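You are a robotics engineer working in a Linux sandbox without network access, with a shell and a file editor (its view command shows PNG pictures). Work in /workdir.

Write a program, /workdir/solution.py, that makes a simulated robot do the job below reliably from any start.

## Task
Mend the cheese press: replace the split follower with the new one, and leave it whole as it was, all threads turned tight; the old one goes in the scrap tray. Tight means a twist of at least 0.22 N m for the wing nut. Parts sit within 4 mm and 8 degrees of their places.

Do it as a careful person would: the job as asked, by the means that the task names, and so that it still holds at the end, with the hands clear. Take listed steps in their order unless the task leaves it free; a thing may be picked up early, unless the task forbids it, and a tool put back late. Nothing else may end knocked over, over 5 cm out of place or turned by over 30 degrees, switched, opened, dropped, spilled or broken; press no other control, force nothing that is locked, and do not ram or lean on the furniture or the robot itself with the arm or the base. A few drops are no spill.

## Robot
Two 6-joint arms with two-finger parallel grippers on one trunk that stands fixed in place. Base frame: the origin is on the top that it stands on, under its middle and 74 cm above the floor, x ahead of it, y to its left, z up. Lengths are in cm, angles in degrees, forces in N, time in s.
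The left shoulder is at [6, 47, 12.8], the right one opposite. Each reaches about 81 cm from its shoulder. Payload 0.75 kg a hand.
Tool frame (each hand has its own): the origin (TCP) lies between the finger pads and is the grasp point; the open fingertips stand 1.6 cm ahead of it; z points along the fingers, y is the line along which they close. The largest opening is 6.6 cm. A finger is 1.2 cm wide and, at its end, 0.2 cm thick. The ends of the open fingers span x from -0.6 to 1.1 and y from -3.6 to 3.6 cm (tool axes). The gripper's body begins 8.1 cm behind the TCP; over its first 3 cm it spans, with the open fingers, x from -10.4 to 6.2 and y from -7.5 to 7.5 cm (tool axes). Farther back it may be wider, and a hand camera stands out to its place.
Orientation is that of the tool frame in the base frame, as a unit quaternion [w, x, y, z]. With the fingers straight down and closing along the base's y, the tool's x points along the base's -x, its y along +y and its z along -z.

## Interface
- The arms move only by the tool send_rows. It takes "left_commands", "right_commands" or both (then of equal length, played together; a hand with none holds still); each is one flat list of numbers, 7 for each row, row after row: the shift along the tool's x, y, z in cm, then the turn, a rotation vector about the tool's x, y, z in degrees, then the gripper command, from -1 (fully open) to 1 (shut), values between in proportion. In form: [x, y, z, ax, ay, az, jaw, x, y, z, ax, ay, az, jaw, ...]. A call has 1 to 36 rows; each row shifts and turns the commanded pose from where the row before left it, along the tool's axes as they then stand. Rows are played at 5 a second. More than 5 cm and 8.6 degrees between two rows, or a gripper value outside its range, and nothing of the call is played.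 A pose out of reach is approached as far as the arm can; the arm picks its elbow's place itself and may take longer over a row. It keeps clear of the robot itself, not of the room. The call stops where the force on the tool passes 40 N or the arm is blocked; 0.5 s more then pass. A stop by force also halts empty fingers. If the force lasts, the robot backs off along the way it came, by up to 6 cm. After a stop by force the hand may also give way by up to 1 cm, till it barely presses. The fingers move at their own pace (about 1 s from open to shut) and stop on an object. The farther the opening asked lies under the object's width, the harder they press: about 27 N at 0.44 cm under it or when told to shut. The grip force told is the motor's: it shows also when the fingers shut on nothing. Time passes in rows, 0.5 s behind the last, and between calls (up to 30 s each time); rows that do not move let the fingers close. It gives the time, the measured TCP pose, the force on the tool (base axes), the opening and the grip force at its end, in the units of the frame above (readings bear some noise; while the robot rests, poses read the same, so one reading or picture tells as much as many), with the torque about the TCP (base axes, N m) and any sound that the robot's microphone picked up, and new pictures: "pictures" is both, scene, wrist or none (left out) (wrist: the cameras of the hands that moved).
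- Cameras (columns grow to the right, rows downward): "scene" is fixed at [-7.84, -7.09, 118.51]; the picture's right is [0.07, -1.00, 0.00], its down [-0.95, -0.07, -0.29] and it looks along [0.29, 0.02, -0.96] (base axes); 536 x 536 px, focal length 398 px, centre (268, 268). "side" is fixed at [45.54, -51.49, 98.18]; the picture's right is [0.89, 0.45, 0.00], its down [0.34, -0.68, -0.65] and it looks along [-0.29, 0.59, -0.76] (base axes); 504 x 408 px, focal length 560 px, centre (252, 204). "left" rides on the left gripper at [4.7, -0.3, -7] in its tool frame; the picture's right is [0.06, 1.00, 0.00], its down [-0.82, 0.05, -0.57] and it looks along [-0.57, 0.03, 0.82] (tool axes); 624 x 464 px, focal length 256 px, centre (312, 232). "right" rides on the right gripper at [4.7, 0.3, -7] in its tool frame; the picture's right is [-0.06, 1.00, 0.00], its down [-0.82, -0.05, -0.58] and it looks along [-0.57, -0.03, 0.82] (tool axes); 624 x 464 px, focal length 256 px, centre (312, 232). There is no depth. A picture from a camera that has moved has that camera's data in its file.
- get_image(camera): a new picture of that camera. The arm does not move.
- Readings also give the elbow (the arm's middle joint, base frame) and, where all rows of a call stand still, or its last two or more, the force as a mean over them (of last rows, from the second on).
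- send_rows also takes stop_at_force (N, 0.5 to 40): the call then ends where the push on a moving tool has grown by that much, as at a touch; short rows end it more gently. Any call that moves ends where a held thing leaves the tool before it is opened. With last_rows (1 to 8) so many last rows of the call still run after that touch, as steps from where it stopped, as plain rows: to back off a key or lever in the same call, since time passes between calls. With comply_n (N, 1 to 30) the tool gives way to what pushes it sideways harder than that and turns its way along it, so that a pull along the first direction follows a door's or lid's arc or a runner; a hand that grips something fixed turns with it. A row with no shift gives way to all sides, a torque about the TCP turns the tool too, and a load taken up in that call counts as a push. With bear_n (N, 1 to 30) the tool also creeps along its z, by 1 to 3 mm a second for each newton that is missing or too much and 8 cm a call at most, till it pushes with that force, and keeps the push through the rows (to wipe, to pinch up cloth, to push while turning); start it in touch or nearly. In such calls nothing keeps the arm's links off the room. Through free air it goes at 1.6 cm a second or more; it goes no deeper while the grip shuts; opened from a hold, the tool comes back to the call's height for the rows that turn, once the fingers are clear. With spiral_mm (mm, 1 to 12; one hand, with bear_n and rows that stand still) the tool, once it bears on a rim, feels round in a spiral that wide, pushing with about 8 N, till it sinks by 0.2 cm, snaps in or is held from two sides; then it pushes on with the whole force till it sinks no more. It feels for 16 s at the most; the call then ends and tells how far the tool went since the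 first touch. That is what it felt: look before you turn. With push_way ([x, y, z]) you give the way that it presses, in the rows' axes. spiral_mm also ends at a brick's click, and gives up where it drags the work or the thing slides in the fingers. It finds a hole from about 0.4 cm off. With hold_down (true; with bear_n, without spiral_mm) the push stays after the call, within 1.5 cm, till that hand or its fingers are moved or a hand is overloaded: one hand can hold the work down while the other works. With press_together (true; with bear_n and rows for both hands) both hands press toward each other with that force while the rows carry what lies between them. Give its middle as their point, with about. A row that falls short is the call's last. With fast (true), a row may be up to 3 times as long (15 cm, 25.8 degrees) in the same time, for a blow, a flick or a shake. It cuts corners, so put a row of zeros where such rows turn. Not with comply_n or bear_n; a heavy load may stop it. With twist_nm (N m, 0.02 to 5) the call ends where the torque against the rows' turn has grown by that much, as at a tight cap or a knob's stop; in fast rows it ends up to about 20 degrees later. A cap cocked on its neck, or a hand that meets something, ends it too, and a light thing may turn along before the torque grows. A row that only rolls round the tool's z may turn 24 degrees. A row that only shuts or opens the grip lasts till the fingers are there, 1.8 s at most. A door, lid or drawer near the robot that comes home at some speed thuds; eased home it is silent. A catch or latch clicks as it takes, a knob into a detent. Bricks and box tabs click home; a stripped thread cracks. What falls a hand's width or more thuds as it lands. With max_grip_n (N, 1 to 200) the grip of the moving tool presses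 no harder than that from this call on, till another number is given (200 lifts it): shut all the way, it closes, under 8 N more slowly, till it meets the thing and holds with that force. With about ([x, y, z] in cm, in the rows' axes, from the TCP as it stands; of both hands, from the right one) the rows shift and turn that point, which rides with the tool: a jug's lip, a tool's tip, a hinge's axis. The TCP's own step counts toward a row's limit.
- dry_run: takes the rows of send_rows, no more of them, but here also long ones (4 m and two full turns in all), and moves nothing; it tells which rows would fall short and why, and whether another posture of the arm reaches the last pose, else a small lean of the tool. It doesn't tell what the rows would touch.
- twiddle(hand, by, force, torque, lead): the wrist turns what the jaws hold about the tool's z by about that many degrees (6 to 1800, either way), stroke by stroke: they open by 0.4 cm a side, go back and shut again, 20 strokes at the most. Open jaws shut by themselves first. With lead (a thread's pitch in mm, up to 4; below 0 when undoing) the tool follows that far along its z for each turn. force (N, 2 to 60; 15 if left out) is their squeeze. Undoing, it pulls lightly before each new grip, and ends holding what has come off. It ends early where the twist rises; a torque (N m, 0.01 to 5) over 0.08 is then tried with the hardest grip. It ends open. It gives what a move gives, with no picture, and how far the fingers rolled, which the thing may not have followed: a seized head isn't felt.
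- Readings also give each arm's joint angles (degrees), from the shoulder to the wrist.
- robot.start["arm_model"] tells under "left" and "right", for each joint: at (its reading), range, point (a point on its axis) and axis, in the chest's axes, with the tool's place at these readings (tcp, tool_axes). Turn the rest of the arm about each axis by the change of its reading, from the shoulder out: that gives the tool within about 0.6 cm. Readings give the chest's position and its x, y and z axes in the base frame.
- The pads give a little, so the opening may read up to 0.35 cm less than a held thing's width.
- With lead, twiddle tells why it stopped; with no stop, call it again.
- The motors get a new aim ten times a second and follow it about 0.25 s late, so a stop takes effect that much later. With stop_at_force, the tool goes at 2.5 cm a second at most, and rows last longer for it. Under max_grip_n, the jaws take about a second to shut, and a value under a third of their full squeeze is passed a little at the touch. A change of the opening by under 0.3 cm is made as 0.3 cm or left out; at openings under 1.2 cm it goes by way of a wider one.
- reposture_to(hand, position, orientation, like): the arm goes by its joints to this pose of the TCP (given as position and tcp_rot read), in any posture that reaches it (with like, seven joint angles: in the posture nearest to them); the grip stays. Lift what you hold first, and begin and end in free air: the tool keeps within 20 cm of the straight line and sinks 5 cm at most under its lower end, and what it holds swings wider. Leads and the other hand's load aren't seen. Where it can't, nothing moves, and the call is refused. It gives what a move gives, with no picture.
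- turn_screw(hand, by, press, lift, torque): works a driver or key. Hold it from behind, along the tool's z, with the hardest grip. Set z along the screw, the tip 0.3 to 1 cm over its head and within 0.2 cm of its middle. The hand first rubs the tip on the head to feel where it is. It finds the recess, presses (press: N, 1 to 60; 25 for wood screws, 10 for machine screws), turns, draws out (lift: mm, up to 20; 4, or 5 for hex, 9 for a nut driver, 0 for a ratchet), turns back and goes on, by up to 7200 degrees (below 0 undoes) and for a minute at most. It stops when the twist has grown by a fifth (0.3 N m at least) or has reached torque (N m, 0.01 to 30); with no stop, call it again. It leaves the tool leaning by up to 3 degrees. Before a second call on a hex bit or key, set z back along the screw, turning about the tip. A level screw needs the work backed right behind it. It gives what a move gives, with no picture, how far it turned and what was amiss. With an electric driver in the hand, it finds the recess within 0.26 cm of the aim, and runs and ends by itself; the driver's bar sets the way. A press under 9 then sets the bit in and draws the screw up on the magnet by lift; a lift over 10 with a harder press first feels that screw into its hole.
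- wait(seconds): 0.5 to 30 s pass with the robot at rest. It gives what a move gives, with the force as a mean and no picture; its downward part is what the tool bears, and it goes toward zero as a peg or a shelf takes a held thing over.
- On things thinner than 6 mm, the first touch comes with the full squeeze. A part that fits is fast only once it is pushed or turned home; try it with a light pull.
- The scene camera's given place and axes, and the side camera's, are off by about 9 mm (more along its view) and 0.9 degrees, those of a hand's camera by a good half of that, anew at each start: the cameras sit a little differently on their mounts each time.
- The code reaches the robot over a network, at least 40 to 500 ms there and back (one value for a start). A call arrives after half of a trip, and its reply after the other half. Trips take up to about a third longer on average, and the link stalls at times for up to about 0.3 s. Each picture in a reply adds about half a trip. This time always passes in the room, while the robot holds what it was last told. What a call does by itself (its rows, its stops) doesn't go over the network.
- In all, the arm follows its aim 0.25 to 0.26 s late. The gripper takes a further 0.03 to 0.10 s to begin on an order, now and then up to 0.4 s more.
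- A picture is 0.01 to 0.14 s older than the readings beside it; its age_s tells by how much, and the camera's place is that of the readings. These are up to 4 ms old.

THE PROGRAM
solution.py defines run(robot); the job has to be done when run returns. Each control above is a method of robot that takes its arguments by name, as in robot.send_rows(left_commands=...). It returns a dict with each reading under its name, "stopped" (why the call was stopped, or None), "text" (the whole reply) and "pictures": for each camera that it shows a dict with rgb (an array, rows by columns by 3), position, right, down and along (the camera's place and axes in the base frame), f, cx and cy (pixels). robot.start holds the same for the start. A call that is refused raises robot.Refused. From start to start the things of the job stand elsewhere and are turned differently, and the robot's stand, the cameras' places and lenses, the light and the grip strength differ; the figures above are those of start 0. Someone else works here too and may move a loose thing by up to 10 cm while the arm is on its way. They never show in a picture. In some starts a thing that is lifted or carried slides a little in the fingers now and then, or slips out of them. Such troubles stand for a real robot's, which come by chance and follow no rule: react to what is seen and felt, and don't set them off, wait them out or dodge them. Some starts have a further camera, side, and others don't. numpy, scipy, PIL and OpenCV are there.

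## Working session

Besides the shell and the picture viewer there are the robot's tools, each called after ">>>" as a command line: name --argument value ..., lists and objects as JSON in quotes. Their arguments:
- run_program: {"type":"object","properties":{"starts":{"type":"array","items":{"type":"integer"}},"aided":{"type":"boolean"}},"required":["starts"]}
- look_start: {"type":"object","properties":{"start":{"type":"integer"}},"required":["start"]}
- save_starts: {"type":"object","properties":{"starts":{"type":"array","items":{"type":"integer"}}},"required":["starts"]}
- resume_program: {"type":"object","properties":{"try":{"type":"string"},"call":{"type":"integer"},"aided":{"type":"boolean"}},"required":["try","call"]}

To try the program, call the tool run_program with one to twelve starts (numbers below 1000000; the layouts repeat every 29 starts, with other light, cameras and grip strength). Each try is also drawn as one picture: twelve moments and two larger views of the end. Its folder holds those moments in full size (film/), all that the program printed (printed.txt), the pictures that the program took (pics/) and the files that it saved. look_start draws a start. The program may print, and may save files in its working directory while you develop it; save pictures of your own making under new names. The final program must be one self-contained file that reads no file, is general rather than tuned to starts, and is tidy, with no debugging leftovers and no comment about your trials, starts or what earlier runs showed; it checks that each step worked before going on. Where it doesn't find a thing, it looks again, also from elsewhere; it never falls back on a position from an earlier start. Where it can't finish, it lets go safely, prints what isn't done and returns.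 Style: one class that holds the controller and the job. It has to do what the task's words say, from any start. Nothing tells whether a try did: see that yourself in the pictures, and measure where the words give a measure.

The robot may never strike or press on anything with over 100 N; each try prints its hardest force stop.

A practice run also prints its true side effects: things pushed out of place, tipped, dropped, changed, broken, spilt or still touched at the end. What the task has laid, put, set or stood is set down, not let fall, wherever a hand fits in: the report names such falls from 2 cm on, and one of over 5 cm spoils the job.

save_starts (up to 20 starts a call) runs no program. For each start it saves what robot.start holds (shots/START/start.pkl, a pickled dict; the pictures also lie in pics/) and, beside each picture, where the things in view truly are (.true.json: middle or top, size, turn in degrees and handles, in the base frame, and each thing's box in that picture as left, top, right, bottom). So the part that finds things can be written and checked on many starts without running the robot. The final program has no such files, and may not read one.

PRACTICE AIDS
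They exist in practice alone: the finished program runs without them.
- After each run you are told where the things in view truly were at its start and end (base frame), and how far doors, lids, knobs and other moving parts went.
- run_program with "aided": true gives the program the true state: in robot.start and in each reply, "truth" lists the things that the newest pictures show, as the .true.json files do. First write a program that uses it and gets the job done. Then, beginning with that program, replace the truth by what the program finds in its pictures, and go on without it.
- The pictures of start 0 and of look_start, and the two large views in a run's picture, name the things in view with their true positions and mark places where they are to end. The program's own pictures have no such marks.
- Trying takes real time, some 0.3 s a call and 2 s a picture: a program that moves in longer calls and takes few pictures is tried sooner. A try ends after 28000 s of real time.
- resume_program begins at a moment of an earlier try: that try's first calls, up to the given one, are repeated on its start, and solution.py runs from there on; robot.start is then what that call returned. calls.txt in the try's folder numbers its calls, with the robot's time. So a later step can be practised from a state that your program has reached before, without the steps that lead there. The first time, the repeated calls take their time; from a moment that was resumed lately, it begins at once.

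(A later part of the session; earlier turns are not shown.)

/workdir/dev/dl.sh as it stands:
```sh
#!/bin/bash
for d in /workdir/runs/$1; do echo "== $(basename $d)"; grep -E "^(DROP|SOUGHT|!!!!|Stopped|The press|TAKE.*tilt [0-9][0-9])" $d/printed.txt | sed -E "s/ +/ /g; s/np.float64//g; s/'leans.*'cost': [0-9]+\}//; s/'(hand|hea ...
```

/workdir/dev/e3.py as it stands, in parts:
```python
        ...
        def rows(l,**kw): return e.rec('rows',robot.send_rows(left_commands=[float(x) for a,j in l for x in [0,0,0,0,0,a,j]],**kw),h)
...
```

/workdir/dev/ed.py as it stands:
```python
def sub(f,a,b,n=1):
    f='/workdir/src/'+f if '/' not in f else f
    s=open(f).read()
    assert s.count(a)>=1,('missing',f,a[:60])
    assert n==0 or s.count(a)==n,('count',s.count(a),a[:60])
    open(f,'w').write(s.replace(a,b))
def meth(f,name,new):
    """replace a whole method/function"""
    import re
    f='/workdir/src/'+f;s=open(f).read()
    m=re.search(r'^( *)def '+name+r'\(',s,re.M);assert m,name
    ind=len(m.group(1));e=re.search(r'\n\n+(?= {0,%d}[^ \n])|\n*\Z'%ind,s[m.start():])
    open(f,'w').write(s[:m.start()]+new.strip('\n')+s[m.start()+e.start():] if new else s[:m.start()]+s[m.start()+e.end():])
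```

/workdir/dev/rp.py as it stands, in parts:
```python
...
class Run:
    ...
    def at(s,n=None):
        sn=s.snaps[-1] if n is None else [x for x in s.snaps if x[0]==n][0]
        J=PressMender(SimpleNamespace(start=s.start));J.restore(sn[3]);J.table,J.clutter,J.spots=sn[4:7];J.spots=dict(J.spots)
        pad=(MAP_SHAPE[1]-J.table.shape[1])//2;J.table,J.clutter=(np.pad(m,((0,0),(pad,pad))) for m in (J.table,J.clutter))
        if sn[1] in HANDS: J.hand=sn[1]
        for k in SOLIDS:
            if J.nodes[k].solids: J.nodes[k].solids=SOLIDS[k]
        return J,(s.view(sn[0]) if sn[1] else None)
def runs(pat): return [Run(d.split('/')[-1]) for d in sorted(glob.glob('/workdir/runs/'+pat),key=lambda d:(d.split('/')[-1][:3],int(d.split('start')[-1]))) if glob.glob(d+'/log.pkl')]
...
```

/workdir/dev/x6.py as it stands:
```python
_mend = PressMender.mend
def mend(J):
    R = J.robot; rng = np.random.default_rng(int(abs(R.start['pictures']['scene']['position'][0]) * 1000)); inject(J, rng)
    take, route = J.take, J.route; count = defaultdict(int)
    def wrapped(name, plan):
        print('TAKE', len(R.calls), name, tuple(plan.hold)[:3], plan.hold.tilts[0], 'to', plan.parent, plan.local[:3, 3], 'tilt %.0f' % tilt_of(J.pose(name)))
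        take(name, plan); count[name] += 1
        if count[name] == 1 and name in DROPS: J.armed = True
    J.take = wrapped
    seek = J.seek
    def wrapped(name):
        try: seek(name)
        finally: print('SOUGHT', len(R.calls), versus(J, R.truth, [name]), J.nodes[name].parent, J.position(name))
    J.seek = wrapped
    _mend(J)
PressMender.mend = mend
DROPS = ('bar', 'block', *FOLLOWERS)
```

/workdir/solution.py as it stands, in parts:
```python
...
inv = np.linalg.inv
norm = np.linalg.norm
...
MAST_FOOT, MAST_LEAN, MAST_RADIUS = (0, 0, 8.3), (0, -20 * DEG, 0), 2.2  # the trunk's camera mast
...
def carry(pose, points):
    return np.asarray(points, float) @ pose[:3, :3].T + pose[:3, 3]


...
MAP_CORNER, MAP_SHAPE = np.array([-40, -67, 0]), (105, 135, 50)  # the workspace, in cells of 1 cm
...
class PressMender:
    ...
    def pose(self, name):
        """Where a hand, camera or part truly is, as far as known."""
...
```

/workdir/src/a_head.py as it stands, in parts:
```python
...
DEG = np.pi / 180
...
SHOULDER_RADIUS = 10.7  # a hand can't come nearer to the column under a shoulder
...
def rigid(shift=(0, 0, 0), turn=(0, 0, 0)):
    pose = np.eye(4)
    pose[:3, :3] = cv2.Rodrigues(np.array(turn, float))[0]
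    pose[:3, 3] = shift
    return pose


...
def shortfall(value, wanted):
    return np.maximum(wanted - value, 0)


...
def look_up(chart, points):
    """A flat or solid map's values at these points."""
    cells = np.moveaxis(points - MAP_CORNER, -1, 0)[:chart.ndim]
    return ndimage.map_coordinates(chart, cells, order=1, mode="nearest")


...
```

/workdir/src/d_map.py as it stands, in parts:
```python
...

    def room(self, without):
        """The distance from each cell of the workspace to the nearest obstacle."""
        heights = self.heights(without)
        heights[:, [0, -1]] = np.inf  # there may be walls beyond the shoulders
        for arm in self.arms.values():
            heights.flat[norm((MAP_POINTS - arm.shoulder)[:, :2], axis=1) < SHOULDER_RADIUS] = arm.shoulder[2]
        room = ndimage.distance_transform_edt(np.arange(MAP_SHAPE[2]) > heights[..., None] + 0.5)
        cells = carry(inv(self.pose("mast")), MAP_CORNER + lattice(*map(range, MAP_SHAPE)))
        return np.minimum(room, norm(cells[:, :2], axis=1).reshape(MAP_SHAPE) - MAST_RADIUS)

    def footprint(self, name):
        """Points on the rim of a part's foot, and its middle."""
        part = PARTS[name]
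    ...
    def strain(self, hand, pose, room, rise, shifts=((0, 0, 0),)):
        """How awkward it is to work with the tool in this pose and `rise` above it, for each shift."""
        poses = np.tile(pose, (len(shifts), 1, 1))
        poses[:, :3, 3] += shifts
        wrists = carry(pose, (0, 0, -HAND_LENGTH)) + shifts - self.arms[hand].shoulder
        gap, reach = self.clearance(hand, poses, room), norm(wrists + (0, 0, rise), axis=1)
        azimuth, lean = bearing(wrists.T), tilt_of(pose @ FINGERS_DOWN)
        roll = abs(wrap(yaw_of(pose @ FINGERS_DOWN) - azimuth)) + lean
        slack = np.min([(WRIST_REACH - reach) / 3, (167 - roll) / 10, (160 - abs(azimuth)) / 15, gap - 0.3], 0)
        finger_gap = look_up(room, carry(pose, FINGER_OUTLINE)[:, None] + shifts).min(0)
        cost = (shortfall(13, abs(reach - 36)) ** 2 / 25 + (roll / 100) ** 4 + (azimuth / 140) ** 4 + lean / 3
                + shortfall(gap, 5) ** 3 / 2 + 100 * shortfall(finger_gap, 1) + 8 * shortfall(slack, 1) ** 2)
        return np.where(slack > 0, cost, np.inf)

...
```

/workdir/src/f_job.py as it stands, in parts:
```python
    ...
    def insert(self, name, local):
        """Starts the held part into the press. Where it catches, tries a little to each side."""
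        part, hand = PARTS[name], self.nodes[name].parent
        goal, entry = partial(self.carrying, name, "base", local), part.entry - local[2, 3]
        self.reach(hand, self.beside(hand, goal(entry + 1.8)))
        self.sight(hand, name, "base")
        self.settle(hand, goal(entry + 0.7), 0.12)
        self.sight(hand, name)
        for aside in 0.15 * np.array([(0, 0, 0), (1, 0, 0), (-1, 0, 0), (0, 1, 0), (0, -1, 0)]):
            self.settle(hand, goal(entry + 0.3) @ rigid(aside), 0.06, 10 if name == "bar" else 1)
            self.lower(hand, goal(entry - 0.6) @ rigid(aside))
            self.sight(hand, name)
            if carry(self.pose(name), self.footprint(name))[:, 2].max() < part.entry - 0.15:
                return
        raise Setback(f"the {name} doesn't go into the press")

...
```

```bash
cat /tmp/bash_jobs.1000/ea12f5577bc1/stdout | sed -E 's/ (fir|sec|bar|blo):[lr][0-9]\/[0-9](m[0-9]+)?//g'; cd /workdir/dev; cat > q.py <<'EOF'
from rp import *
off=tot=0;zs=[]
for R in runs('015*')+runs('016*'):
    J,_=R.at();D=ndimage.distance_transform_edt(J.table|J.clutter);o=[]
    for n,c in enumerate(R.calls,1):
        if c[0]=='send_rows' and c[3].endswith('travel'):
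            h='left' if 'left_commands' in c[1] else 'right';rows=np.reshape(c[1][h+'_commands'],(-1,7))
            if rows[0,6]<1: continue
            p=[x for x in R.calls[:n-1] if x[0]=='send_rows'][-1][2];w,x,y,z=p[h+'_tcp_rot'];P=rigid(p[h+'_position'],Rotation.from_quat([x,y,z,w]).as_rotvec());ps=[]
            for r in rows: P=P@rigid(r[:3],r[3:6]*DEG);ps.append(P[:3,3])
            k=int((look_up(D,np.array(ps))<2).sum()+(look_up(J.clutter*1.,np.array(ps))>.5).sum());off+=k;tot+=len(ps)
            if k:o.append(k)
    print(R.name,o,end='; ')
print(off,tot)
EOF
python3 q.py
```

```text
 0 l0 l52 spl:l1/0m4:r1/0 new:lL7,4/3 46s
 1 l0 l0 spl:rL21,15/7 new:rL21,7/16 38s
 2 r0 l0 spl:rL7,6/2 new:rL7,2/6 49s
 3 l0 l0 spl:l1/0m5:r0/0 new:r0/0m4:lL21,9/10 50s
 4 r0 l0 spl:lL7,8/2 new:lL-14,5/15 56s
 5 r0 r0 spl:lL21,16/7 new:l6/1m3:r5/0 65s
 6 l0 l0 spl:l1/2m4:r0/0 new:r0/2m4:l1/0 51s
 7 l0 l0 spl:l1/0m3:r2/0 new:lL7,5/3 53s
 8 l0 l14 spl:lL31,15/13 new:l1/0 43s
 9 l0 l0 spl:rL21,13/7 new:rL21,7/12 38s
10 r-75 r0 spl:r2/0m4:lL31,23/12 new:lL7,3/5m2:rL-31,28/18 62s
11 l0 l0 spl:l1/0m3:r2/0 new:l1/1 44s
12 l0 r0 spl:lL7,7/2 new:lL7,3/7 62s
13 l0 l0 spl:l1/2m4:r2/0 new:l1/2 58s
14 l0 r0 spl:lL14,8/5 new:lL14,5/8 52s
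15 l67 l0 spl:l1/0m5:r0/0 new:r0/0m4:lL14,6/5 44s
16 l0 l0 spl:l1/1m6:r0/0 new:r0/0m4:lL14,7/6 67s
17 l0 r0 spl:rL14,10/5 new:rL14,5/10 38s
18 l0 l0 spl:l2/1m4:r0/0 new:lL14,6/5 49s
19 l0 l0 spl:l1/2m2:r1/0 new:l3/0 47s
20 l0 l0 spl:l1/1m5:r0/0 new:lL21,15/8 43s
21 l75 l0 spl:l1/0m3:r1/0 new:lL14,6/5 60s
22 l0 l52 spl:lL14,5/6m4:r0/0 new:l0/0 47s
23 l0 l67 spl:l1/0m4:rL14,7/5 new:l1/1 48s
24 l0 l0 spl:l1/0m4:r1/0 new:lL14,8/5 53s
25 l0 l0 spl:l1/2m4:r0/0 new:rL31,10/23 52s
26 l0 r0 spl:lL7,6/2 new:lL7,3/5 58s
27 l0 r0 spl:rL14,8/5 new:rL14,5/9 37s
28 l0 l0 spl:l1/2m5:r0/0 new:r0/1m4:lL7,4/3 48s
015_start29 []; 015_start32 []; 015_start34 []; 015_start35 []; 015_start36 []; 015_start37 []; 015_start38 []; 015_start39 []; 015_start40 []; 015_start43 []; 015_start44 []; 015_start46 []; 016_start42 []; 016_start45 []; 016_start49 []; 016_start51 []; 016_start52 []; 016_start53 []; 016_start54 [6]; 016_start56 []; 016_start57 []; 016_start59 []; 016_start60 []; 016_start62 []; 6 6468
```

```bash
cd /workdir/dev; cat > q.py <<'EOF'
from ed import *
meth('d_map.py','room','''
    def room(self, without):
        """The distance from each cell of the workspace to the nearest obstacle. The robot itself
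        keeps the hands off its shoulders, so a smaller gap will do there."""
        heights, cells = self.heights(without), MAP_CORNER + np.moveaxis(np.indices(MAP_SHAPE), 0, -1)
        heights[:, [0, -1]] = np.inf  # there may be walls beyond the shoulders
        gaps = [ndimage.distance_transform_edt(cells[..., 2] > heights[..., None] + 0.5),
                norm(carry(inv(self.pose("mast")), cells)[..., :2], axis=-1) - MAST_RADIUS]
        for offsets in (cells - arm.shoulder for arm in self.arms.values()):
            gaps.append(2.5 * np.maximum(norm(offsets[..., :2], axis=-1) - SHOULDER_RADIUS, offsets[..., 2]))
        return np.min(gaps, 0).clip(0)
''')
sub('d_map.py','''        cost = (shortfall(13, abs(reach - 36)) ** 2 / 25 + (roll / 100) ** 4 + (azimuth / 140) ** 4 + lean / 3
                + shortfall(gap, 5) ** 3 / 2 + 100 * shortfall(finger_gap, 1) + 8 * shortfall(slack, 1) ** 2)''','''        cost = (shortfall(13, abs(reach - 36)) ** 2 / 25 + (roll / 100) ** 4 + (azimuth / 140) ** 4
                + lean / 3 + (lean / 20) ** 6 + 8 * shortfall(slack, 1) ** 2
                + shortfall(gap, 5) ** 3 / 2 + 100 * shortfall(finger_gap, 1))''')
sub('f_job.py','for aside in 0.15 * np.array([(0, 0, 0), (1, 0, 0), (-1, 0, 0), (0, 1, 0), (0, -1, 0)]):','for x, y in ((0, 0), (0.15, 0), (-0.15, 0), (0, 0.15), (0, -0.15), (0.3, 0), (-0.3, 0)):')
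sub('f_job.py','rigid(aside)','rigid((x, y, 0))',2)
EOF
python3 q.py; export OMP_NUM_THREADS=1; time python3 pl.py 4 5 8 10 25 22| sed -E 's/ (fir|sec|bar|blo):[lr][0-9]\/[0-9](m[0-9]+)?//g'; ./build.sh; cat x4.py x6.py >> ../solution.py; cd ..; python3 -c "import solution"; rm -rf __pycache__
```

```text
 4 r0 l0 spl:lL7,8/2 new:lL7,4/8 57s
 5 r0 r0 spl:rL7,3/5m3:l1/0 new:l2/0m4:rL7,6/3 69s
 8 l0 l14 spl:l1/0m3:rL14,7/5 new:l1/0 45s
10 r-75 r0 spl:r2/2m2:lL21,24/9 new:l1/18m2:r26/5 64s
25 l0 l0 spl:l1/2m4:r0/0 new:r0/0m3:lL21,13/10 53s
22 l0 l52 spl:lL7,2/5m3:r0/0 new:l0/0 44s
real	2m58.571s
user	5m22.446s
sys	0m5.287s
```

>>> run_program --starts '[29,30,31,33,35,38,40,41,43,45,47,55]' --aided true

```text
start 29: the program ran to its end; ended at 557 s after 269 calls; force stops 1, the hardest at 40 N; side effects: none; picture: runs/019_start29/film.png
truly, at the start (base frame, cm): press base middle [10.6, 21.1, 9.3], turned 28.0 degrees; whey pan middle [10.6, 21.1, 3.8], turned 28.0 degrees; cheese mould middle [10.6, 21.1, 7.4], turned 28.0 degrees; new follower middle [25.0, -5.3, 1.6], turned -116.0 degrees; pusher block middle [10.6, 21.1, 12.7], turned 28.0 degrees; press bar middle [10.6, 21.1, 16.1], turned 28.0 degrees; wing nut middle [1.8, 16.3, 18.2], turned 28.0 degrees; wing nut middle [19.4, 25.8, 18.2], turned 28.0 degrees; split follower middle [10.6, 21.1, 10.5], turned 28.0 degrees; scrap top [4.0, -18.0, 0.4], turned 90.0 degrees
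truly, at the end (base frame, cm): press base middle [10.5, 21.1, 9.3], turned 28.0 degrees; whey pan middle [10.5, 21.1, 3.8], turned 28.0 degrees; cheese mould middle [10.5, 21.1, 7.4], turned 28.0 degrees; new follower middle [25.0, -5.3, 1.6], turned -116.0 degrees; pusher block middle [-4.7, 7.1, 2.4], turned -71.0 degrees; press bar middle [26.8, 45.2, 0.9], turned 89.0 degrees; wing nut middle [29.4, 13.8, 1.2], turned 89.0 degrees; wing nut middle [23.6, 10.0, 1.2], turned 119.0 degrees; split follower middle [10.6, 21.1, 10.5], turned 28.0 degrees; scrap top [4.0, -18.0, 0.4], turned 90.0 degrees

start 30: the program ran to its end; ended at 1373 s after 726 calls; force stops 0; side effects: none; picture: runs/019_start30/film.png
truly, at the start (base frame, cm): press base middle [19.6, 11.7, 9.3], turned 93.0 degrees; whey pan middle [19.6, 11.7, 3.8], turned 93.0 degrees; cheese mould middle [19.6, 11.7, 7.4], turned 93.0 degrees; new follower middle [21.8, -20.4, 1.6], turned 35.0 degrees; pusher block middle [19.6, 11.7, 12.7], turned 93.0 degrees; press bar middle [19.6, 11.7, 16.1], turned 93.0 degrees; wing nut middle [20.2, 1.7, 18.2], turned 93.0 degrees; wing nut middle [19.1, 21.6, 18.2], turned 93.0 degrees; split follower middle [19.6, 11.7, 10.5], turned 93.0 degrees; scrap top [4.0, -23.0, 0.4], turned 90.0 degrees
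truly, at the end (base frame, cm): press base middle [19.6, 11.7, 9.3], turned 93.0 degrees; whey pan middle [19.6, 11.7, 3.8], turned 93.0 degrees; cheese mould middle [19.5, 11.8, 7.4], turned 91.0 degrees; new follower middle [19.7, 11.7, 10.5], turned -104.0 degrees; pusher block middle [19.6, 11.7, 12.7], turned 166.0 degrees; press bar middle [19.6, 11.6, 16.1], turned 93.0 degrees; wing nut middle [20.1, 1.8, 18.2], turned -144.0 degrees; wing nut middle [19.1, 21.7, 18.2], turned -145.0 degrees; split follower middle [4.0, -23.3, 2.0], turned 48.0 degrees; scrap top [4.0, -23.0, 0.4], turned 90.0 degrees

start 31: the program ran to its end; ended at 659 s after 266 calls; force stops 0; side effects: cp nut1 on the floor; picture: runs/019_start31/film.png
truly, at the start (base frame, cm): press base middle [19.0, 5.5, 9.3], turned 103.0 degrees; whey pan middle [19.0, 5.5, 3.8], turned 103.0 degrees; cheese mould middle [19.0, 5.5, 7.4], turned 103.0 degrees; new follower middle [31.2, -20.5, 1.6], turned 18.0 degrees; pusher block middle [19.0, 5.5, 12.7], turned 103.0 degrees; press bar middle [19.0, 5.5, 16.1], turned 103.0 degrees; wing nut middle [21.2, -4.2, 18.2], turned 103.0 degrees; wing nut middle [16.7, 15.2, 18.2], turned 103.0 degrees; split follower middle [19.0, 5.5, 10.5], turned 103.0 degrees; scrap top [9.0, -23.0, 0.4], turned 90.0 degrees; scrap tray middle [9.0, -23.0, 1.3], turned 90.0 degrees
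truly, at the end (base frame, cm):

start 33: the program ran to its end; ended at 1090 s after 372 calls; force stops 0; side effects: none; picture: runs/019_start33/film.png
truly, at the start (base frame, cm): press base middle [17.8, -5.9, 9.3], turned -88.0 degrees; whey pan middle [17.8, -5.9, 3.8], turned -88.0 degrees; cheese mould middle [17.8, -5.9, 7.4], turned -88.0 degrees; new follower middle [4.4, 28.4, 1.6], turned 64.0 degrees; pusher block middle [17.8, -5.9, 12.7], turned -88.0 degrees; press bar middle [17.8, -5.9, 16.1], turned -88.0 degrees; wing nut middle [17.5, 4.1, 18.2], turned -88.0 degrees; wing nut middle [18.1, -15.9, 18.2], turned -88.0 degrees; split follower middle [17.8, -5.9, 10.5], turned -88.0 degrees; scrap top [21.0, 23.0, 0.4], turned -90.0 degrees; leaflet middle [45.7, 3.3, 13.3], turned -94.0 degrees; scrap tray middle [21.0, 23.0, 1.3], turned -90.0 degrees
truly, at the end (base frame, cm):

start 35: the program ran to its end; ended at 621 s after 271 calls; force stops 0; side effects: none; picture: runs/019_start35/film.png
truly, at the start (base frame, cm): press base middle [17.7, 16.9, 9.3], turned 68.0 degrees; whey pan middle [17.7, 16.9, 3.8], turned 68.0 degrees; cheese mould middle [17.7, 16.9, 7.4], turned 68.0 degrees; new follower middle [29.3, -27.5, 1.6], turned 134.0 degrees; pusher block middle [17.7, 16.9, 12.7], turned 68.0 degrees; press bar middle [17.7, 16.9, 16.1], turned 68.0 degrees; wing nut middle [13.9, 7.6, 18.2], turned 68.0 degrees; wing nut middle [21.5, 26.2, 18.2], turned 68.0 degrees; split follower middle [17.7, 16.9, 10.5], turned 68.0 degrees; scrap top [9.0, -23.0, 0.4], turned 90.0 degrees
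truly, at the end (base frame, cm): press base middle [17.7, 16.9, 9.3], turned 68.0 degrees; whey pan middle [17.7, 16.9, 3.8], turned 68.0 degrees; cheese mould middle [17.7, 16.9, 7.4], turned 68.0 degrees; new follower middle [29.3, -27.5, 1.6], turned 134.0 degrees; pusher block middle [17.7, 16.9, 12.7], turned 68.0 degrees; press bar middle [28.4, 41.0, 0.9], turned 107.0 degrees; wing nut middle [2.8, 26.8, 1.2], turned -74.0 degrees; wing nut middle [31.6, 9.5, 1.2], turned 120.0 degrees; split follower middle [17.7, 16.9, 10.5], turned 68.0 degrees; scrap top [9.0, -23.0, 0.4], turned 90.0 degrees; scrap tray middle [9.0, -23.0, 1.3], turned 90.0 degrees

start 38: the program ran to its end; ended at 871 s after 365 calls; force stops 0; side effects: cp split is still touched; cp split was dropped, not set down; picture: runs/019_start38/film.png
truly, at the start (base frame, cm): press base middle [16.5, 10.5, 9.3], turned 89.0 degrees; whey pan middle [16.5, 10.5, 3.8], turned 89.0 degrees; cheese mould middle [16.5, 10.5, 7.4], turned 89.0 degrees; new follower middle [25.0, -14.1, 1.6], turned 83.0 degrees; pusher block middle [16.5, 10.5, 12.7], turned 89.0 degrees; press bar middle [16.5, 10.5, 16.1], turned 89.0 degrees; wing nut middle [16.4, 0.5, 18.2], turned 89.0 degrees; wing nut middle [16.7, 20.5, 18.2], turned 89.0 degrees; split follower middle [16.5, 10.5, 10.5], turned 89.0 degrees; scrap top [4.0, -18.0, 0.4], turned 90.0 degrees
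truly, at the end (base frame, cm): press base middle [16.6, 10.5, 9.3], turned 89.0 degrees; whey pan middle [16.6, 10.5, 3.8], turned 89.0 degrees; cheese mould middle [16.6, 10.5, 7.4], turned 89.0 degrees; new follower middle [25.0, -14.1, 1.6], turned 83.0 degrees; pusher block middle [16.4, 31.2, 2.5], turned 160.0 degrees; press bar middle [0.4, 21.0, 0.9], turned 60.0 degrees; wing nut middle [23.3, 40.0, 1.2], turned -16.0 degrees; wing nut middle [25.2, 32.0, 1.2], turned -30.0 degrees; split follower middle [7.4, 4.0, 4.2], turned 111.0 degrees; scrap top [4.0, -18.0, 0.4], turned 90.0 degrees

start 40: the program ran to its end; ended at 663 s after 289 calls; force stops 1, the hardest at 52 N; side effects: none; picture: runs/019_start40/film.png
truly, at the start (base frame, cm): press base middle [12.2, 21.6, 9.3], turned 125.0 degrees; whey pan middle [12.2, 21.6, 3.8], turned 125.0 degrees; cheese mould middle [12.2, 21.6, 7.4], turned 125.0 degrees; new follower middle [14.4, -2.1, 1.6], turned 178.0 degrees; pusher block middle [12.2, 21.6, 12.7], turned 125.0 degrees; press bar middle [12.2, 21.6, 16.1], turned 125.0 degrees; wing nut middle [17.9, 13.4, 18.2], turned 125.0 degrees; wing nut middle [6.5, 29.8, 18.2], turned 125.0 degrees; split follower middle [12.2, 21.6, 10.5], turned 125.0 degrees; scrap top [4.0, -18.0, 0.4], turned 90.0 degrees
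truly, at the end (base frame, cm): press base middle [12.2, 21.6, 9.3], turned 125.0 degrees; whey pan middle [12.2, 21.4, 3.8], turned 125.0 degrees; cheese mould middle [12.3, 21.0, 7.4], turned 125.0 degrees; new follower middle [14.4, -2.1, 1.6], turned 178.0 degrees; pusher block middle [15.0, 22.6, 13.5], turned 131.0 degrees; press bar middle [27.2, 41.5, 0.9], turned 91.0 degrees; wing nut middle [27.3, 23.3, 1.2], turned -14.0 degrees; wing nut middle [20.1, 36.3, 1.2], turned -75.0 degrees; split follower middle [12.4, 20.8, 10.5], turned 127.0 degrees; scrap top [4.0, -18.0, 0.4], turned 90.0 degrees

start 41: the program ran to its end; ended at 1795 s after 762 calls; force stops 0; side effects: cp split was dropped, not set down; picture: runs/019_start41/film.png
truly, at the start (base frame, cm): press base middle [19.0, -6.1, 9.3], turned -71.0 degrees; whey pan middle [19.0, -6.1, 3.8], turned -71.0 degrees; cheese mould middle [19.0, -6.1, 7.4], turned -71.0 degrees; new follower middle [1.8, 20.3, 1.6], turned 123.0 degrees; pusher block middle [19.0, -6.1, 12.7], turned -71.0 degrees; press bar middle [19.0, -6.1, 16.1], turned -71.0 degrees; wing nut middle [15.6, 3.3, 18.2], turned -71.0 degrees; wing nut middle [22.3, -15.5, 18.2], turned -71.0 degrees; split follower middle [19.0, -6.1, 10.5], turned -71.0 degrees; scrap top [21.0, 23.0, 0.4], turned -90.0 degrees; leaflet middle [46.5, 5.5, 13.3], turned -84.0 degrees; scrap tray middle [21.0, 23.0, 1.3], turned -90.0 degrees
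truly, at the end (base frame, cm): press base middle [19.0, -6.1, 9.3], turned -71.0 degrees; whey pan middle [19.0, -6.1, 3.8], turned -71.0 degrees; cheese mould middle [19.0, -6.1, 7.4], turned -71.0 degrees; new follower middle [19.0, -6.2, 10.5], turned 129.0 degrees; pusher block middle [18.9, -6.1, 12.7], turned -90.0 degrees; press bar middle [19.1, -6.2, 16.1], turned -71.0 degrees; wing nut middle [15.7, 3.3, 18.2], turned 63.0 degrees; wing nut middle [22.2, -15.6, 18.2], turned 50.0 degrees; split follower middle [21.1, 23.1, 2.0], turned 9.0 degrees; scrap top [21.0, 23.0, 0.4], turned -90.0 degrees; scrap tray middle [21.0, 23.0, 1.3], turned -90.0 degrees

start 43: the program ran to its end; ended at 496 s after 233 calls; force stops 0; side effects: none; picture: runs/019_start43/film.png
truly, at the start (base frame, cm): press base middle [17.6, -7.7, 9.3], turned -96.0 degrees; whey pan middle [17.6, -7.7, 3.8], turned -96.0 degrees; cheese mould middle [17.6, -7.7, 7.4], turned -96.0 degrees; new follower middle [4.0, 25.2, 1.6], turned 31.0 degrees; pusher block middle [17.6, -7.7, 12.7], turned -96.0 degrees; press bar middle [17.6, -7.7, 16.1], turned -96.0 degrees; wing nut middle [18.5, 2.2, 18.2], turned -96.0 degrees; wing nut middle [16.6, -17.7, 18.2], turned -96.0 degrees; split follower middle [17.6, -7.7, 10.5], turned -96.0 degrees; scrap top [21.0, 23.0, 0.4], turned -90.0 degrees; leaflet middle [44.6, -2.9, 13.3], turned -84.0 degrees; scrap tray middle [21.0, 23.0, 1.3], turned -90.0 degrees
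truly, at the end (base frame, cm): press base middle [17.6, -7.7, 9.3], turned -96.0 degrees; whey pan middle [17.6, -7.7, 3.8], turned -96.0 degrees; cheese mould middle [17.6, -7.8, 7.4], turned -96.0 degrees; new follower middle [4.0, 25.2, 1.6], turned 31.0 degrees; pusher block middle [17.7, -7.8, 12.7], turned -99.0 degrees; press bar middle [22.7, -19.9, 3.9], turned -141.0 degrees; wing nut middle [37.1, 30.9, 1.2], turned 179.0 degrees; wing nut middle [2.7, -22.1, 1.2], turned 106.0 degrees; split follower middle [17.7, -7.7, 10.5], turned -99.0 degrees; scrap top [21.0, 23.0, 0.4], turned -90.0 degrees; scrap tray middle [21.0, 23.0, 1.3], turned -90.0 degrees

start 45: the program ran to its end; ended at 1300 s after 403 calls; force stops 2, the hardest at 65 N; side effects: cp bar on the floor; picture: runs/019_start45/film.png
truly, at the start (base frame, cm): press base middle [16.1, 21.6, 9.3], turned 80.0 degrees; whey pan middle [16.1, 21.6, 3.8], turned 80.0 degrees; cheese mould middle [16.1, 21.6, 7.4], turned 80.0 degrees; new follower middle [29.3, -25.3, 1.6], turned 151.0 degrees; pusher block middle [16.1, 21.6, 12.7], turned 80.0 degrees; press bar middle [16.1, 21.6, 16.1], turned 80.0 degrees; wing nut middle [14.4, 11.8, 18.2], turned 80.0 degrees; wing nut middle [17.8, 31.5, 18.2], turned 80.0 degrees; split follower middle [16.1, 21.6, 10.5], turned 80.0 degrees; scrap top [9.0, -23.0, 0.4], turned 90.0 degrees
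truly, at the end (base frame, cm): press base middle [16.1, 21.6, 9.3], turned 80.0 degrees; whey pan middle [16.1, 21.6, 3.8], turned 80.0 degrees; cheese mould middle [16.1, 21.6, 7.4], turned 80.0 degrees; new follower middle [29.3, -25.3, 1.6], turned 151.0 degrees; pusher block middle [16.1, 21.6, 12.7], turned 80.0 degrees; press bar middle [61.4, -33.7, -72.4], turned -76.0 degrees; wing nut middle [31.4, 32.4, 1.2], turned -89.0 degrees; wing nut middle [25.6, 40.2, 1.2], turned -165.0 degrees; split follower middle [16.1, 21.6, 10.5], turned 80.0 degrees; scrap top [9.0, -23.0, 0.4], turned 90.0 degrees; scrap tray middle [9.0, -23.0, 1.3], turned 90.0 degrees

start 47: the program ran to its end; ended at 753 s after 382 calls; force stops 0; side effects: none; picture: runs/019_start47/film.png
truly, at the start (base frame, cm): press base middle [22.8, 19.4, 9.3], turned 104.0 degrees; whey pan middle [22.8, 19.4, 3.8], turned 104.0 degrees; cheese mould middle [22.8, 19.4, 7.4], turned 104.0 degrees; new follower middle [26.9, -7.9, 1.6], turned 86.0 degrees; pusher block middle [22.8, 19.4, 12.7], turned 104.0 degrees; press bar middle [22.8, 19.4, 16.1], turned 104.0 degrees; wing nut middle [25.2, 9.7, 18.2], turned 104.0 degrees; wing nut middle [20.4, 29.1, 18.2], turned 104.0 degrees; split follower middle [22.8, 19.4, 10.5], turned 104.0 degrees; scrap top [9.0, -18.0, 0.4], turned 90.0 degrees
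truly, at the end (base frame, cm): press base middle [22.8, 19.4, 9.3], turned 104.0 degrees; whey pan middle [22.8, 19.4, 3.8], turned 104.0 degrees; cheese mould middle [22.8, 19.4, 7.4], turned 104.0 degrees; new follower middle [26.9, -7.9, 1.6], turned 86.0 degrees; pusher block middle [29.1, 50.3, 2.5], turned -144.0 degrees; press bar middle [3.9, 20.2, 0.9], turned 119.0 degrees; wing nut middle [30.8, 38.4, 1.2], turned -16.0 degrees; wing nut middle [23.9, 43.4, 1.2], turned 14.0 degrees; split follower middle [10.6, -19.6, 2.0], turned -166.0 degrees; scrap top [9.0, -18.0, 0.4], turned 90.0 degrees

start 55: the program ran to its end; ended at 1576 s after 831 calls; force stops 4, the hardest at 58 N; side effects: cp split was dropped, not set down; picture: runs/019_start55/film.png
truly, at the start (base frame, cm): press base middle [19.3, -5.4, 9.3], turned -111.0 degrees; whey pan middle [19.3, -5.4, 3.8], turned -111.0 degrees; cheese mould middle [19.3, -5.4, 7.4], turned -111.0 degrees; new follower middle [2.4, 19.4, 1.6], turned 58.0 degrees; pusher block middle [19.3, -5.4, 12.7], turned -111.0 degrees; press bar middle [19.3, -5.4, 16.1], turned -111.0 degrees; wing nut middle [22.8, 4.0, 18.2], turned -111.0 degrees; wing nut middle [15.7, -14.7, 18.2], turned -111.0 degrees; split follower middle [19.3, -5.4, 10.5], turned -111.0 degrees; scrap top [21.0, 23.0, 0.4], turned -90.0 degrees; leaflet middle [49.0, 10.1, 13.3], turned -85.0 degrees; scrap tray middle [21.0, 23.0, 1.3], turned -90.0 degrees
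truly, at the end (base frame, cm): press base middle [19.2, -5.3, 9.3], turned -111.0 degrees; whey pan middle [19.3, -5.1, 3.8], turned -111.0 degrees; cheese mould middle [19.4, -4.7, 7.4], turned -118.0 degrees; new follower middle [19.6, -4.5, 10.5], turned 115.0 degrees; pusher block middle [19.6, -4.6, 14.6], turned 30.0 degrees; press bar middle [30.7, -20.8, 0.9], turned -106.0 degrees; wing nut middle [24.8, 37.7, 1.2], turned 165.0 degrees; wing nut middle [17.6, -28.1, 1.2], turned 59.0 degrees; split follower middle [21.1, 23.1, 2.0], turned -101.0 degrees; scrap top [21.0, 23.0, 0.4], turned -90.0 degrees; scrap tray middle [21.0, 23.0, 1.3], turned -90.0 degrees
```

```bash
cd /workdir; dev/dl.sh '019*'
```

```text
== 019_start29
DROP 203 bar row 12 from [26.88 40.74 22.68] to ([25.3 37.4 0.9] tilt 0 [0.0 1.8] press [20.7 7.4])
SOUGHT 209 | bar [-0.15 -0.49 0.74] y5.1 tilt 9.3/0 None [25.13 37.05 0.75]
DROP 244 block row 14 from [-2.77 30.92 5.52] to ([-4.7 7.1 2.4] tilt 90 [-0.8 5.6] press [-20.0 -5.2])
SOUGHT 258 | block [0.13 5.11 0.02] tilt 90.0/90 None [-7.07 12.27 2.42]
TAKE 258 block (left 180 31) (-31 0) to None [30. 8. 0.] tilt 90
!!!! Setback 259 the left hand was held up on its way
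TAKE 260 block (left 180 31) (-31 0) to None [30. 8. 0.] tilt 90
!!!! Setback 262 the block isnt seen
SOUGHT 267 | block [ 0.42 -0.41 0.02] tilt 90.0/90 None [-6.63 5.84 2.42]
!!!! Unfinished 267 the block cant be brought to the table
Stopped as the block cant be brought to the table. 
== 019_start30
DROP 211 bar row 11 from [ 0.08 23.43 22.64] to ([3.0 21.3 0.9] tilt 0 [0.0 1.8] press [10.5 16.2])
SOUGHT 217 | bar [ 0.59 -0.44 0.92] y-3.3 tilt 7.2/0 None [ 3.56 20.97 0.93]
DROP 248 block row 2 from [19.51 11.77 22.06] to ([19.5 11.9 12.7] tilt 0 [10.2 15.2] press [0.2 0.2])
SOUGHT 254 | base [ 0. -0.17 -0.05] y0.4 None [19.7 11.53 -0. ]
SOUGHT 258 | block [ 0.02 -0.22 -0.14] base [19.51 11.69 10.06]
DROP 290 split follower row 8 from [16.2 8.63 30.35] to ([19.7 11.7 10.5] tilt 0 [9.0 12.1] press [0.0 0.0])
SOUGHT 296 | base [-0.08 -0.05 -0.05] y0.5 None [19.62 11.64 -0. ]
SOUGHT 300 | split follower [-0.27 0.35 0.51] tilt 5.7/0 base [19.5 11.91 9.47]
!!!! Setback 314 the split follower doesnt come off
!!!! Setback 324 the left hand met something
!!!! Setback 337 the right hand met something
DROP 398 new follower row 14 from [12.03 -7.93 3.45] to ([12.0 -8.0 1.6] tilt 0 [0.0 3.1] press [-19.3 8.7])
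SOUGHT 404 | new follower [-0.13 0.09 -0.04] tilt 1.2/0 None [11.84 -7.91 0.01]
The press is mended.
== 019_start31
DROP 221 bar row 1 from [19.76 7.6 22.92] to ([19.0 5.5 20.9] tilt 0 [20.0 21.8] press [0.0 0.0])
SOUGHT 227 | base [-0.05 -0.11 -0.05] y0.3 None [18.95 5.39 0. ]
SOUGHT 231 | bar [-0.33 3.81 -5.22] y-2.2 tilt 3.4/0 base [18.65 9.36 14.78]
!!!! Setback 234 the bar isnt seen
SOUGHT 240 | base [-0.08 -0.13 -0.05] y0.4 None [18.91 5.36 0. ]
SOUGHT 264 | bar [ -8.84 -6.09 -19.31] y0.9 tilt 90.0/0 None [ 9.29 -0.8 1.59]
!!!! Unfinished 264 the bar cant be brought to the table
Stopped as the bar cant be brought to the table. 
== 019_start33
DROP 217 bar row 17 from [ 27.08 -25.05 31.84] to ([25.6 -25.0 0.9] tilt 180 [0.0 1.8] press [19.4 7.1])
SOUGHT 223 | bar [ 0.2 -0.01 0.08] y0.4 tilt 0.6/180 None [ 25.79 -25.01 0.08]
DROP 259 block row 15 from [ 20.51 -32.31 22.3 ] to ([17.8 -5.9 12.7] tilt 0 [10.2 15.2] press [0.0 0.0])
SOUGHT 265 | block [ 8.43 -15.09 -10.28] tilt 90.0/0 None [ 28.73 -21.02 2.42]
TAKE 265 block (right 270 14) (14 0) to None [ 32. -34. 0.] tilt 90
!!!! Setback 267 the block isnt seen
SOUGHT 284 | block [ 12.76 -13.53 -10.28] tilt 90.0/0 None [ 33.06 -19.36 2.42]
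TAKE 284 block (right 0 -31) (31 0) to None [ 32. -34. 0.] tilt 90
!!!! Setback 286 the block isnt seen
SOUGHT 291 | block [ 17.92 -18.51 -10.28] tilt 90.0/0 None [ 35.74 -21.91 2.42]
TAKE 291 block (right 0 -31) (31 0) to None [ 32. -34. 0.] tilt 90
!!!! Setback 293 the block isnt seen
SOUGHT 350 | block [10.54 0.51 -7.38] tilt 90.0/0 None [25.85 -5.47 5.32]
TAKE 350 block (right 180 0) (0 0) to None [ 32. -34. 0.] tilt 90
!!!! Setback 354 the block isnt seen
SOUGHT 367 | block [ 12.46 -9.57 -10.28] tilt 90.0/0 None [ 27.76 -15.61 2.42]
TAKE 367 block (right 180 -14) (-14 0) to None [ 32. -34. 0.] tilt 90
!!!! Setback 369 the block isnt seen
!!!! Unfinished 369 the block isnt seen
Stopped as the block isnt seen. 
== 019_start35
DROP 210 bar row 15 from [27.94 44.15 22.85] to ([28.5 41.1 0.9] tilt 0 [0.0 1.8] press [26.5 -0.9])
SOUGHT 216 | bar [-0.74 -1. 2.47] y-0.5 None [27.75 40.11 2.47]
!!!! Setback 219 the bar isnt seen
SOUGHT 225 | bar [-0.63 -0.87 2.28] y-0.6 None [27.87 40.24 2.28]
!!!! Setback 233 the fingers missed the bar
!!!! Setback 238 the bar isnt seen
SOUGHT 250 | bar [ 0.54 -0.28 0.71] y-0.8 tilt 90.0/0 None [28.17 40.59 1.61]
TAKE 250 bar (left 90 0) (0 38) to None [27. 47. 0.] tilt 90
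!!!! Setback 258 the fingers missed the bar
TAKE 260 bar (left 270 0) (0 -38) to None [28. 44. 0.] tilt 90
!!!! Setback 268 the fingers missed the bar
!!!! Unfinished 268 the fingers missed the bar
Stopped as the fingers missed the bar. 
== 019_start38
DROP 215 bar row 16 from [ 1.06 20.98 5.93] to ([0.2 21.7 0.9] tilt 0 [0.0 1.8] press [10.9 16.5])
SOUGHT 221 | bar [ 0.66 -0.06 0.27] y0.6 None [ 0.85 21.64 0.27]
DROP 254 block row 1 from [17.17 10.28 20.14] to ([16.4 10.6 12.7] tilt 0 [10.2 15.2] press [0.1 0.1])
SOUGHT 260 | base [ 0.69 -0.22 -0.05] y0.4 None [17.19 10.27 0. ]
SOUGHT 264 | block [ 0.77 -0.19 -0.08] base [17.14 10.4 10.12]
DROP 297 split follower row 8 from [14.62 -3.8 28.85] to ([7.4 4.0 4.2] tilt 38 [-1.3 9.7] press [-6.7 9.0])
SOUGHT 304 | split follower [10.07 0.36 0.27] tilt 0.1/38 None [17.57 4.26 2.92]
!!!! Setback 308 the split follower isnt seen
SOUGHT 315 | split follower [9.6 6.42 8.19] tilt 2.8/38 None [17.05 10.48 10.84]
!!!! Setback 327 the fingers missed the split follower
!!!! Setback 334 the split follower isnt seen
SOUGHT 341 | split follower [8.97 7.63 6.75] tilt 14.4/38 None [16.7 11.43 9.45]
TAKE 341 split follower (right 30 31) (31 0) to tray [0. 0. 0.4] tilt 14
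!!!! Setback 345 the split follower isnt seen
SOUGHT 352 | split follower [9.84 6.63 8.28] tilt 3.0/38 None [17.21 10.7 10.93]
!!!! Setback 362 the fingers missed the split follower
!!!! Unfinished 362 the fingers missed the split follower
Stopped as the fingers missed the split follower. 
== 019_start40
DROP 211 bar row 12 from [26.86 41.03 22.8 ] to ([26.6 38.2 0.9] tilt 0 [0.0 1.8] press [5.3 -21.3])
SOUGHT 217 | bar [-0.62 -1.02 0.82] y3.5 tilt 8.9/0 None [25.96 37.32 0.83]
DROP 248 block row 4 from [19.54 26.19 16.39] to ([15.1 23.2 13.4] tilt 23 [10.1 16.8] press [-0.4 -3.3])
SOUGHT 254 | base [-0.24 -0.43 -0.04] y-0.4 None [11.96 21.16 0.01]
SOUGHT 260 | block [-1.03 -0.89 -0.29] tilt 7.3/23 base [13.79 22.16 10.63]
!!!! Setback 264 the block isnt seen
SOUGHT 269 | base [-0.26 -0.44 -0.04] y-0.4 None [11.95 21.16 0.01]
SOUGHT 275 | block [-3.22 1.57 -8.08] tilt 90.0/23 None [12.28 27.24 5.32]
TAKE 275 block (left 90 0) (0 0) to None [29. 17. 0.] tilt 90
!!!! Setback 279 the block isnt seen
SOUGHT 287 | block [-12.53 10.82 -11.08] tilt 90.0/58 None [ 2.27 30.93 2.42]
!!!! Unfinished 287 the block cant be brought to the table
Stopped as the block cant be brought to the table. 
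== 019_start41
DROP 214 bar row 2 from [23.64 -7.35 22.9 ] to ([19.0 -6.0 16.1] tilt 0 [15.2 17.0] press [-0.1 0.0])
SOUGHT 220 | base [ 0.09 -0.04 -0.05] y-0.2 None [19.1 -6.13 0. ]
SOUGHT 224 | bar [0.15 0. 0.05] y-0.1 base [19.15 -6. 15.25]
DROP 257 block row 5 from [ 21.15 -12.63 22.25] to ([33.1 -15.3 3.1] tilt 74 [-0.9 7.0] press [13.3 10.3])
SOUGHT 263 | base [ 0.04 0.23 -0.06] y-0.4 None [19.05 -5.86 -0.01]
SOUGHT 267 | block [-14.52 14.02 9.59] tilt 0.0/74 None [18.58 -1.28 10.19]
!!!! Setback 269 the block isnt seen
SOUGHT 291 | block [ 0.2 0.7 -0.68] tilt 90.0/74 None [ 30.82 -14.25 2.42]
TAKE 291 block (right 0 -31) (31 0) to None [ 29. -33. 0.] tilt 90
!!!! Setback 300 the block isnt seen
SOUGHT 306 | block [-0.32 0.75 0.02] tilt 90.0/91 None [ 30.38 -13.35 2.42]
TAKE 306 block (right 0 -31) (31 0) to None [ 29. -33. 0.] tilt 90
!!!! Setback 313 the block isnt seen
SOUGHT 327 | block [-1.32 -0.11 0.02] tilt 90.0/90 None [ 32.27 -11.23 2.42]
TAKE 327 block (right 90 0) (0 0) to None [ 29. -33. 0.] tilt 90
SOUGHT 348 | block [-0.38 -0.01 0.02] tilt 90.0/90 None [ 28.86 -33.05 2.42]
TAKE 348 block (right 0 -31) (31 0) to None [ 29. -33. 0.] tilt 90
SOUGHT 371 | block [-0.29 -0.05 -0. ] None [ 27.91 -32.95 -0. ]
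DROP 405 split follower row 15 from [21.33 19.8 33.79] to ([20.1 21.3 2.0] tilt 0 [0.4 3.5] press [-25.5 10.0])
SOUGHT 411 | split follower [ 0.45 0.1 -0.05] None [20.57 21.4 0.4 ]
DROP 441 new follower row 13 from [ 3.93 16.55 33.94] to ([4.6 19.3 1.6] tilt 0 [0.0 3.1] press [-28.7 -5.3])
SOUGHT 447 | new follower [ 0.45 0.22 -0.05] None [ 5.06 19.51 -0. ]
The press is mended.
== 019_start43
DROP 221 bar row 8 from [ 22.39 -22.91 22.8 ] to ([22.7 -19.9 3.9] tilt 0 [3.0 4.8] press [11.6 6.3])
SOUGHT 231 | bar [10.76 3.12 -2.37] y-1.9 tilt 90.0/0 None [ 34. -17.5 1.53]
!!!! Unfinished 231 the bar cant be brought to the table
Stopped as the bar cant be brought to the table. 
== 019_start45
DROP 209 bar row 6 from [27.7 13.67 22.74] to ([61.4 -33.7 -72.4] tilt 90 [-74.0 -70.8] press [-46.6 -54.2])
!!!! Setback 304 the left hand was held up on its way
SOUGHT 304 | bar [-33.69 47.34 73.3 ] y-16.6 tilt 0.0/90 None [27.71 13.64 0. ]
!!!! Setback 394 the left hand was held up on its way
SOUGHT 394 | bar [-33.69 47.34 73.3 ] y-16.6 tilt 0.0/90 None [27.71 13.64 0. ]
SOUGHT 401 | bar [-36. 54.78 74.01] y-24.1 tilt 90.0/90 None [24.51 21.24 1.61]
!!!! Unfinished 401 the bar cant be brought to the table
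Stopped as the bar cant be brought to the table. 
== 019_start47
DROP 219 bar row 15 from [ 4.15 19.88 8.15] to ([3.4 19.8 0.9] tilt 0 [0.0 1.8] press [5.1 18.7])
SOUGHT 225 | bar [ 0.31 -0.06 0.14] y-0.2 None [ 3.71 19.75 0.14]
DROP 261 block row 1 from [24.5 21.48 16.4 ] to ([22.7 19.2 12.7] tilt 0 [10.2 15.2] press [-0.2 0.1])
SOUGHT 267 | base [ 0.26 0.17 -0.04] y0.2 None [23.06 19.56 0.01]
SOUGHT 271 | block [ 0.37 0.22 -0.01] base [23.06 19.42 10.19]
DROP 305 split follower row 11 from [12.81 3.77 21.26] to ([9.5 2.2 1.6] tilt 0 [0.0 3.1] press [-13.5 17.1])
SOUGHT 311 | split follower [ 0.49 -0.16 -0.26] tilt 2.6/0 None [ 9.91 2.05 -0.2 ]
!!!! Setback 325 the tray isnt seen
!!!! Setback 328 the tray isnt seen
!!!! Setback 348 the tray isnt seen
!!!! Setback 351 the tray isnt seen
!!!! Setback 374 the split follower isnt seen
!!!! Unfinished 374 the split follower isnt seen
Stopped as the split follower isnt seen. 
== 019_start55
DROP 213 bar row 0 from [19.35 -5.21 22.95] to ([19.2 -5.3 16.5] tilt 5 [14.6 18.5] press [-0.1 -0.0])
SOUGHT 219 | base [ 0.16 0.18 -0.05] y0.5 None [19.36 -5.22 -0. ]
SOUGHT 223 | bar [0.1 0.02 0.26] y0.6 tilt 5.1/5 base [19.32 -5.2 15.87]
DROP 256 block row 5 from [ 15.13 -10.81 22.5 ] to ([20.6 -15.3 5.5] tilt 180 [3.0 8.0] press [8.8 4.7])
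SOUGHT 262 | base [ 0.24 0.39 -0.06] y0.5 None [19.44 -5.01 -0.01]
SOUGHT 266 | block [ 0.2 0.41 -0.1 ] tilt 0.0/180 None [ 20.8 -14.89 2.9 ]
!!!! Setback 271 the right hand met something
!!!! Setback 277 the right hand met something
DROP 325 split follower row 16 from [20.57 23.97 20.37] to ([18.9 -5.5 10.5] tilt 0 [9.0 12.1] press [0.3 -0.2])
SOUGHT 331 | split follower [ 2.14 29.94 -8.44] None [21.05 24.45 0.51]
SOUGHT 347 | split follower [ 1.87 29.41 -8.56] None [20.77 23.92 0.39]
DROP 377 new follower row 0 from [ 2.21 18.93 7.07] to ([2.4 19.4 1.6] tilt 0 [0.0 3.1] press [-17.0 -24.5])
SOUGHT 383 | new follower [-0.36 -0.14 -0.08] None [ 2.05 19.27 -0.03]
!!!! Setback 491 the block doesnt go into the press
!!!! Setback 555 the block doesnt go into the press
!!!! Setback 625 the block doesnt go into the press
!!!! Setback 685 the block doesnt go into the press
!!!! Setback 763 the block doesnt go into the press
!!!! Setback 827 the block doesnt go into the press
!!!! Unfinished 827 the block doesnt go into the press
Stopped as the block doesnt go into the press. 
```

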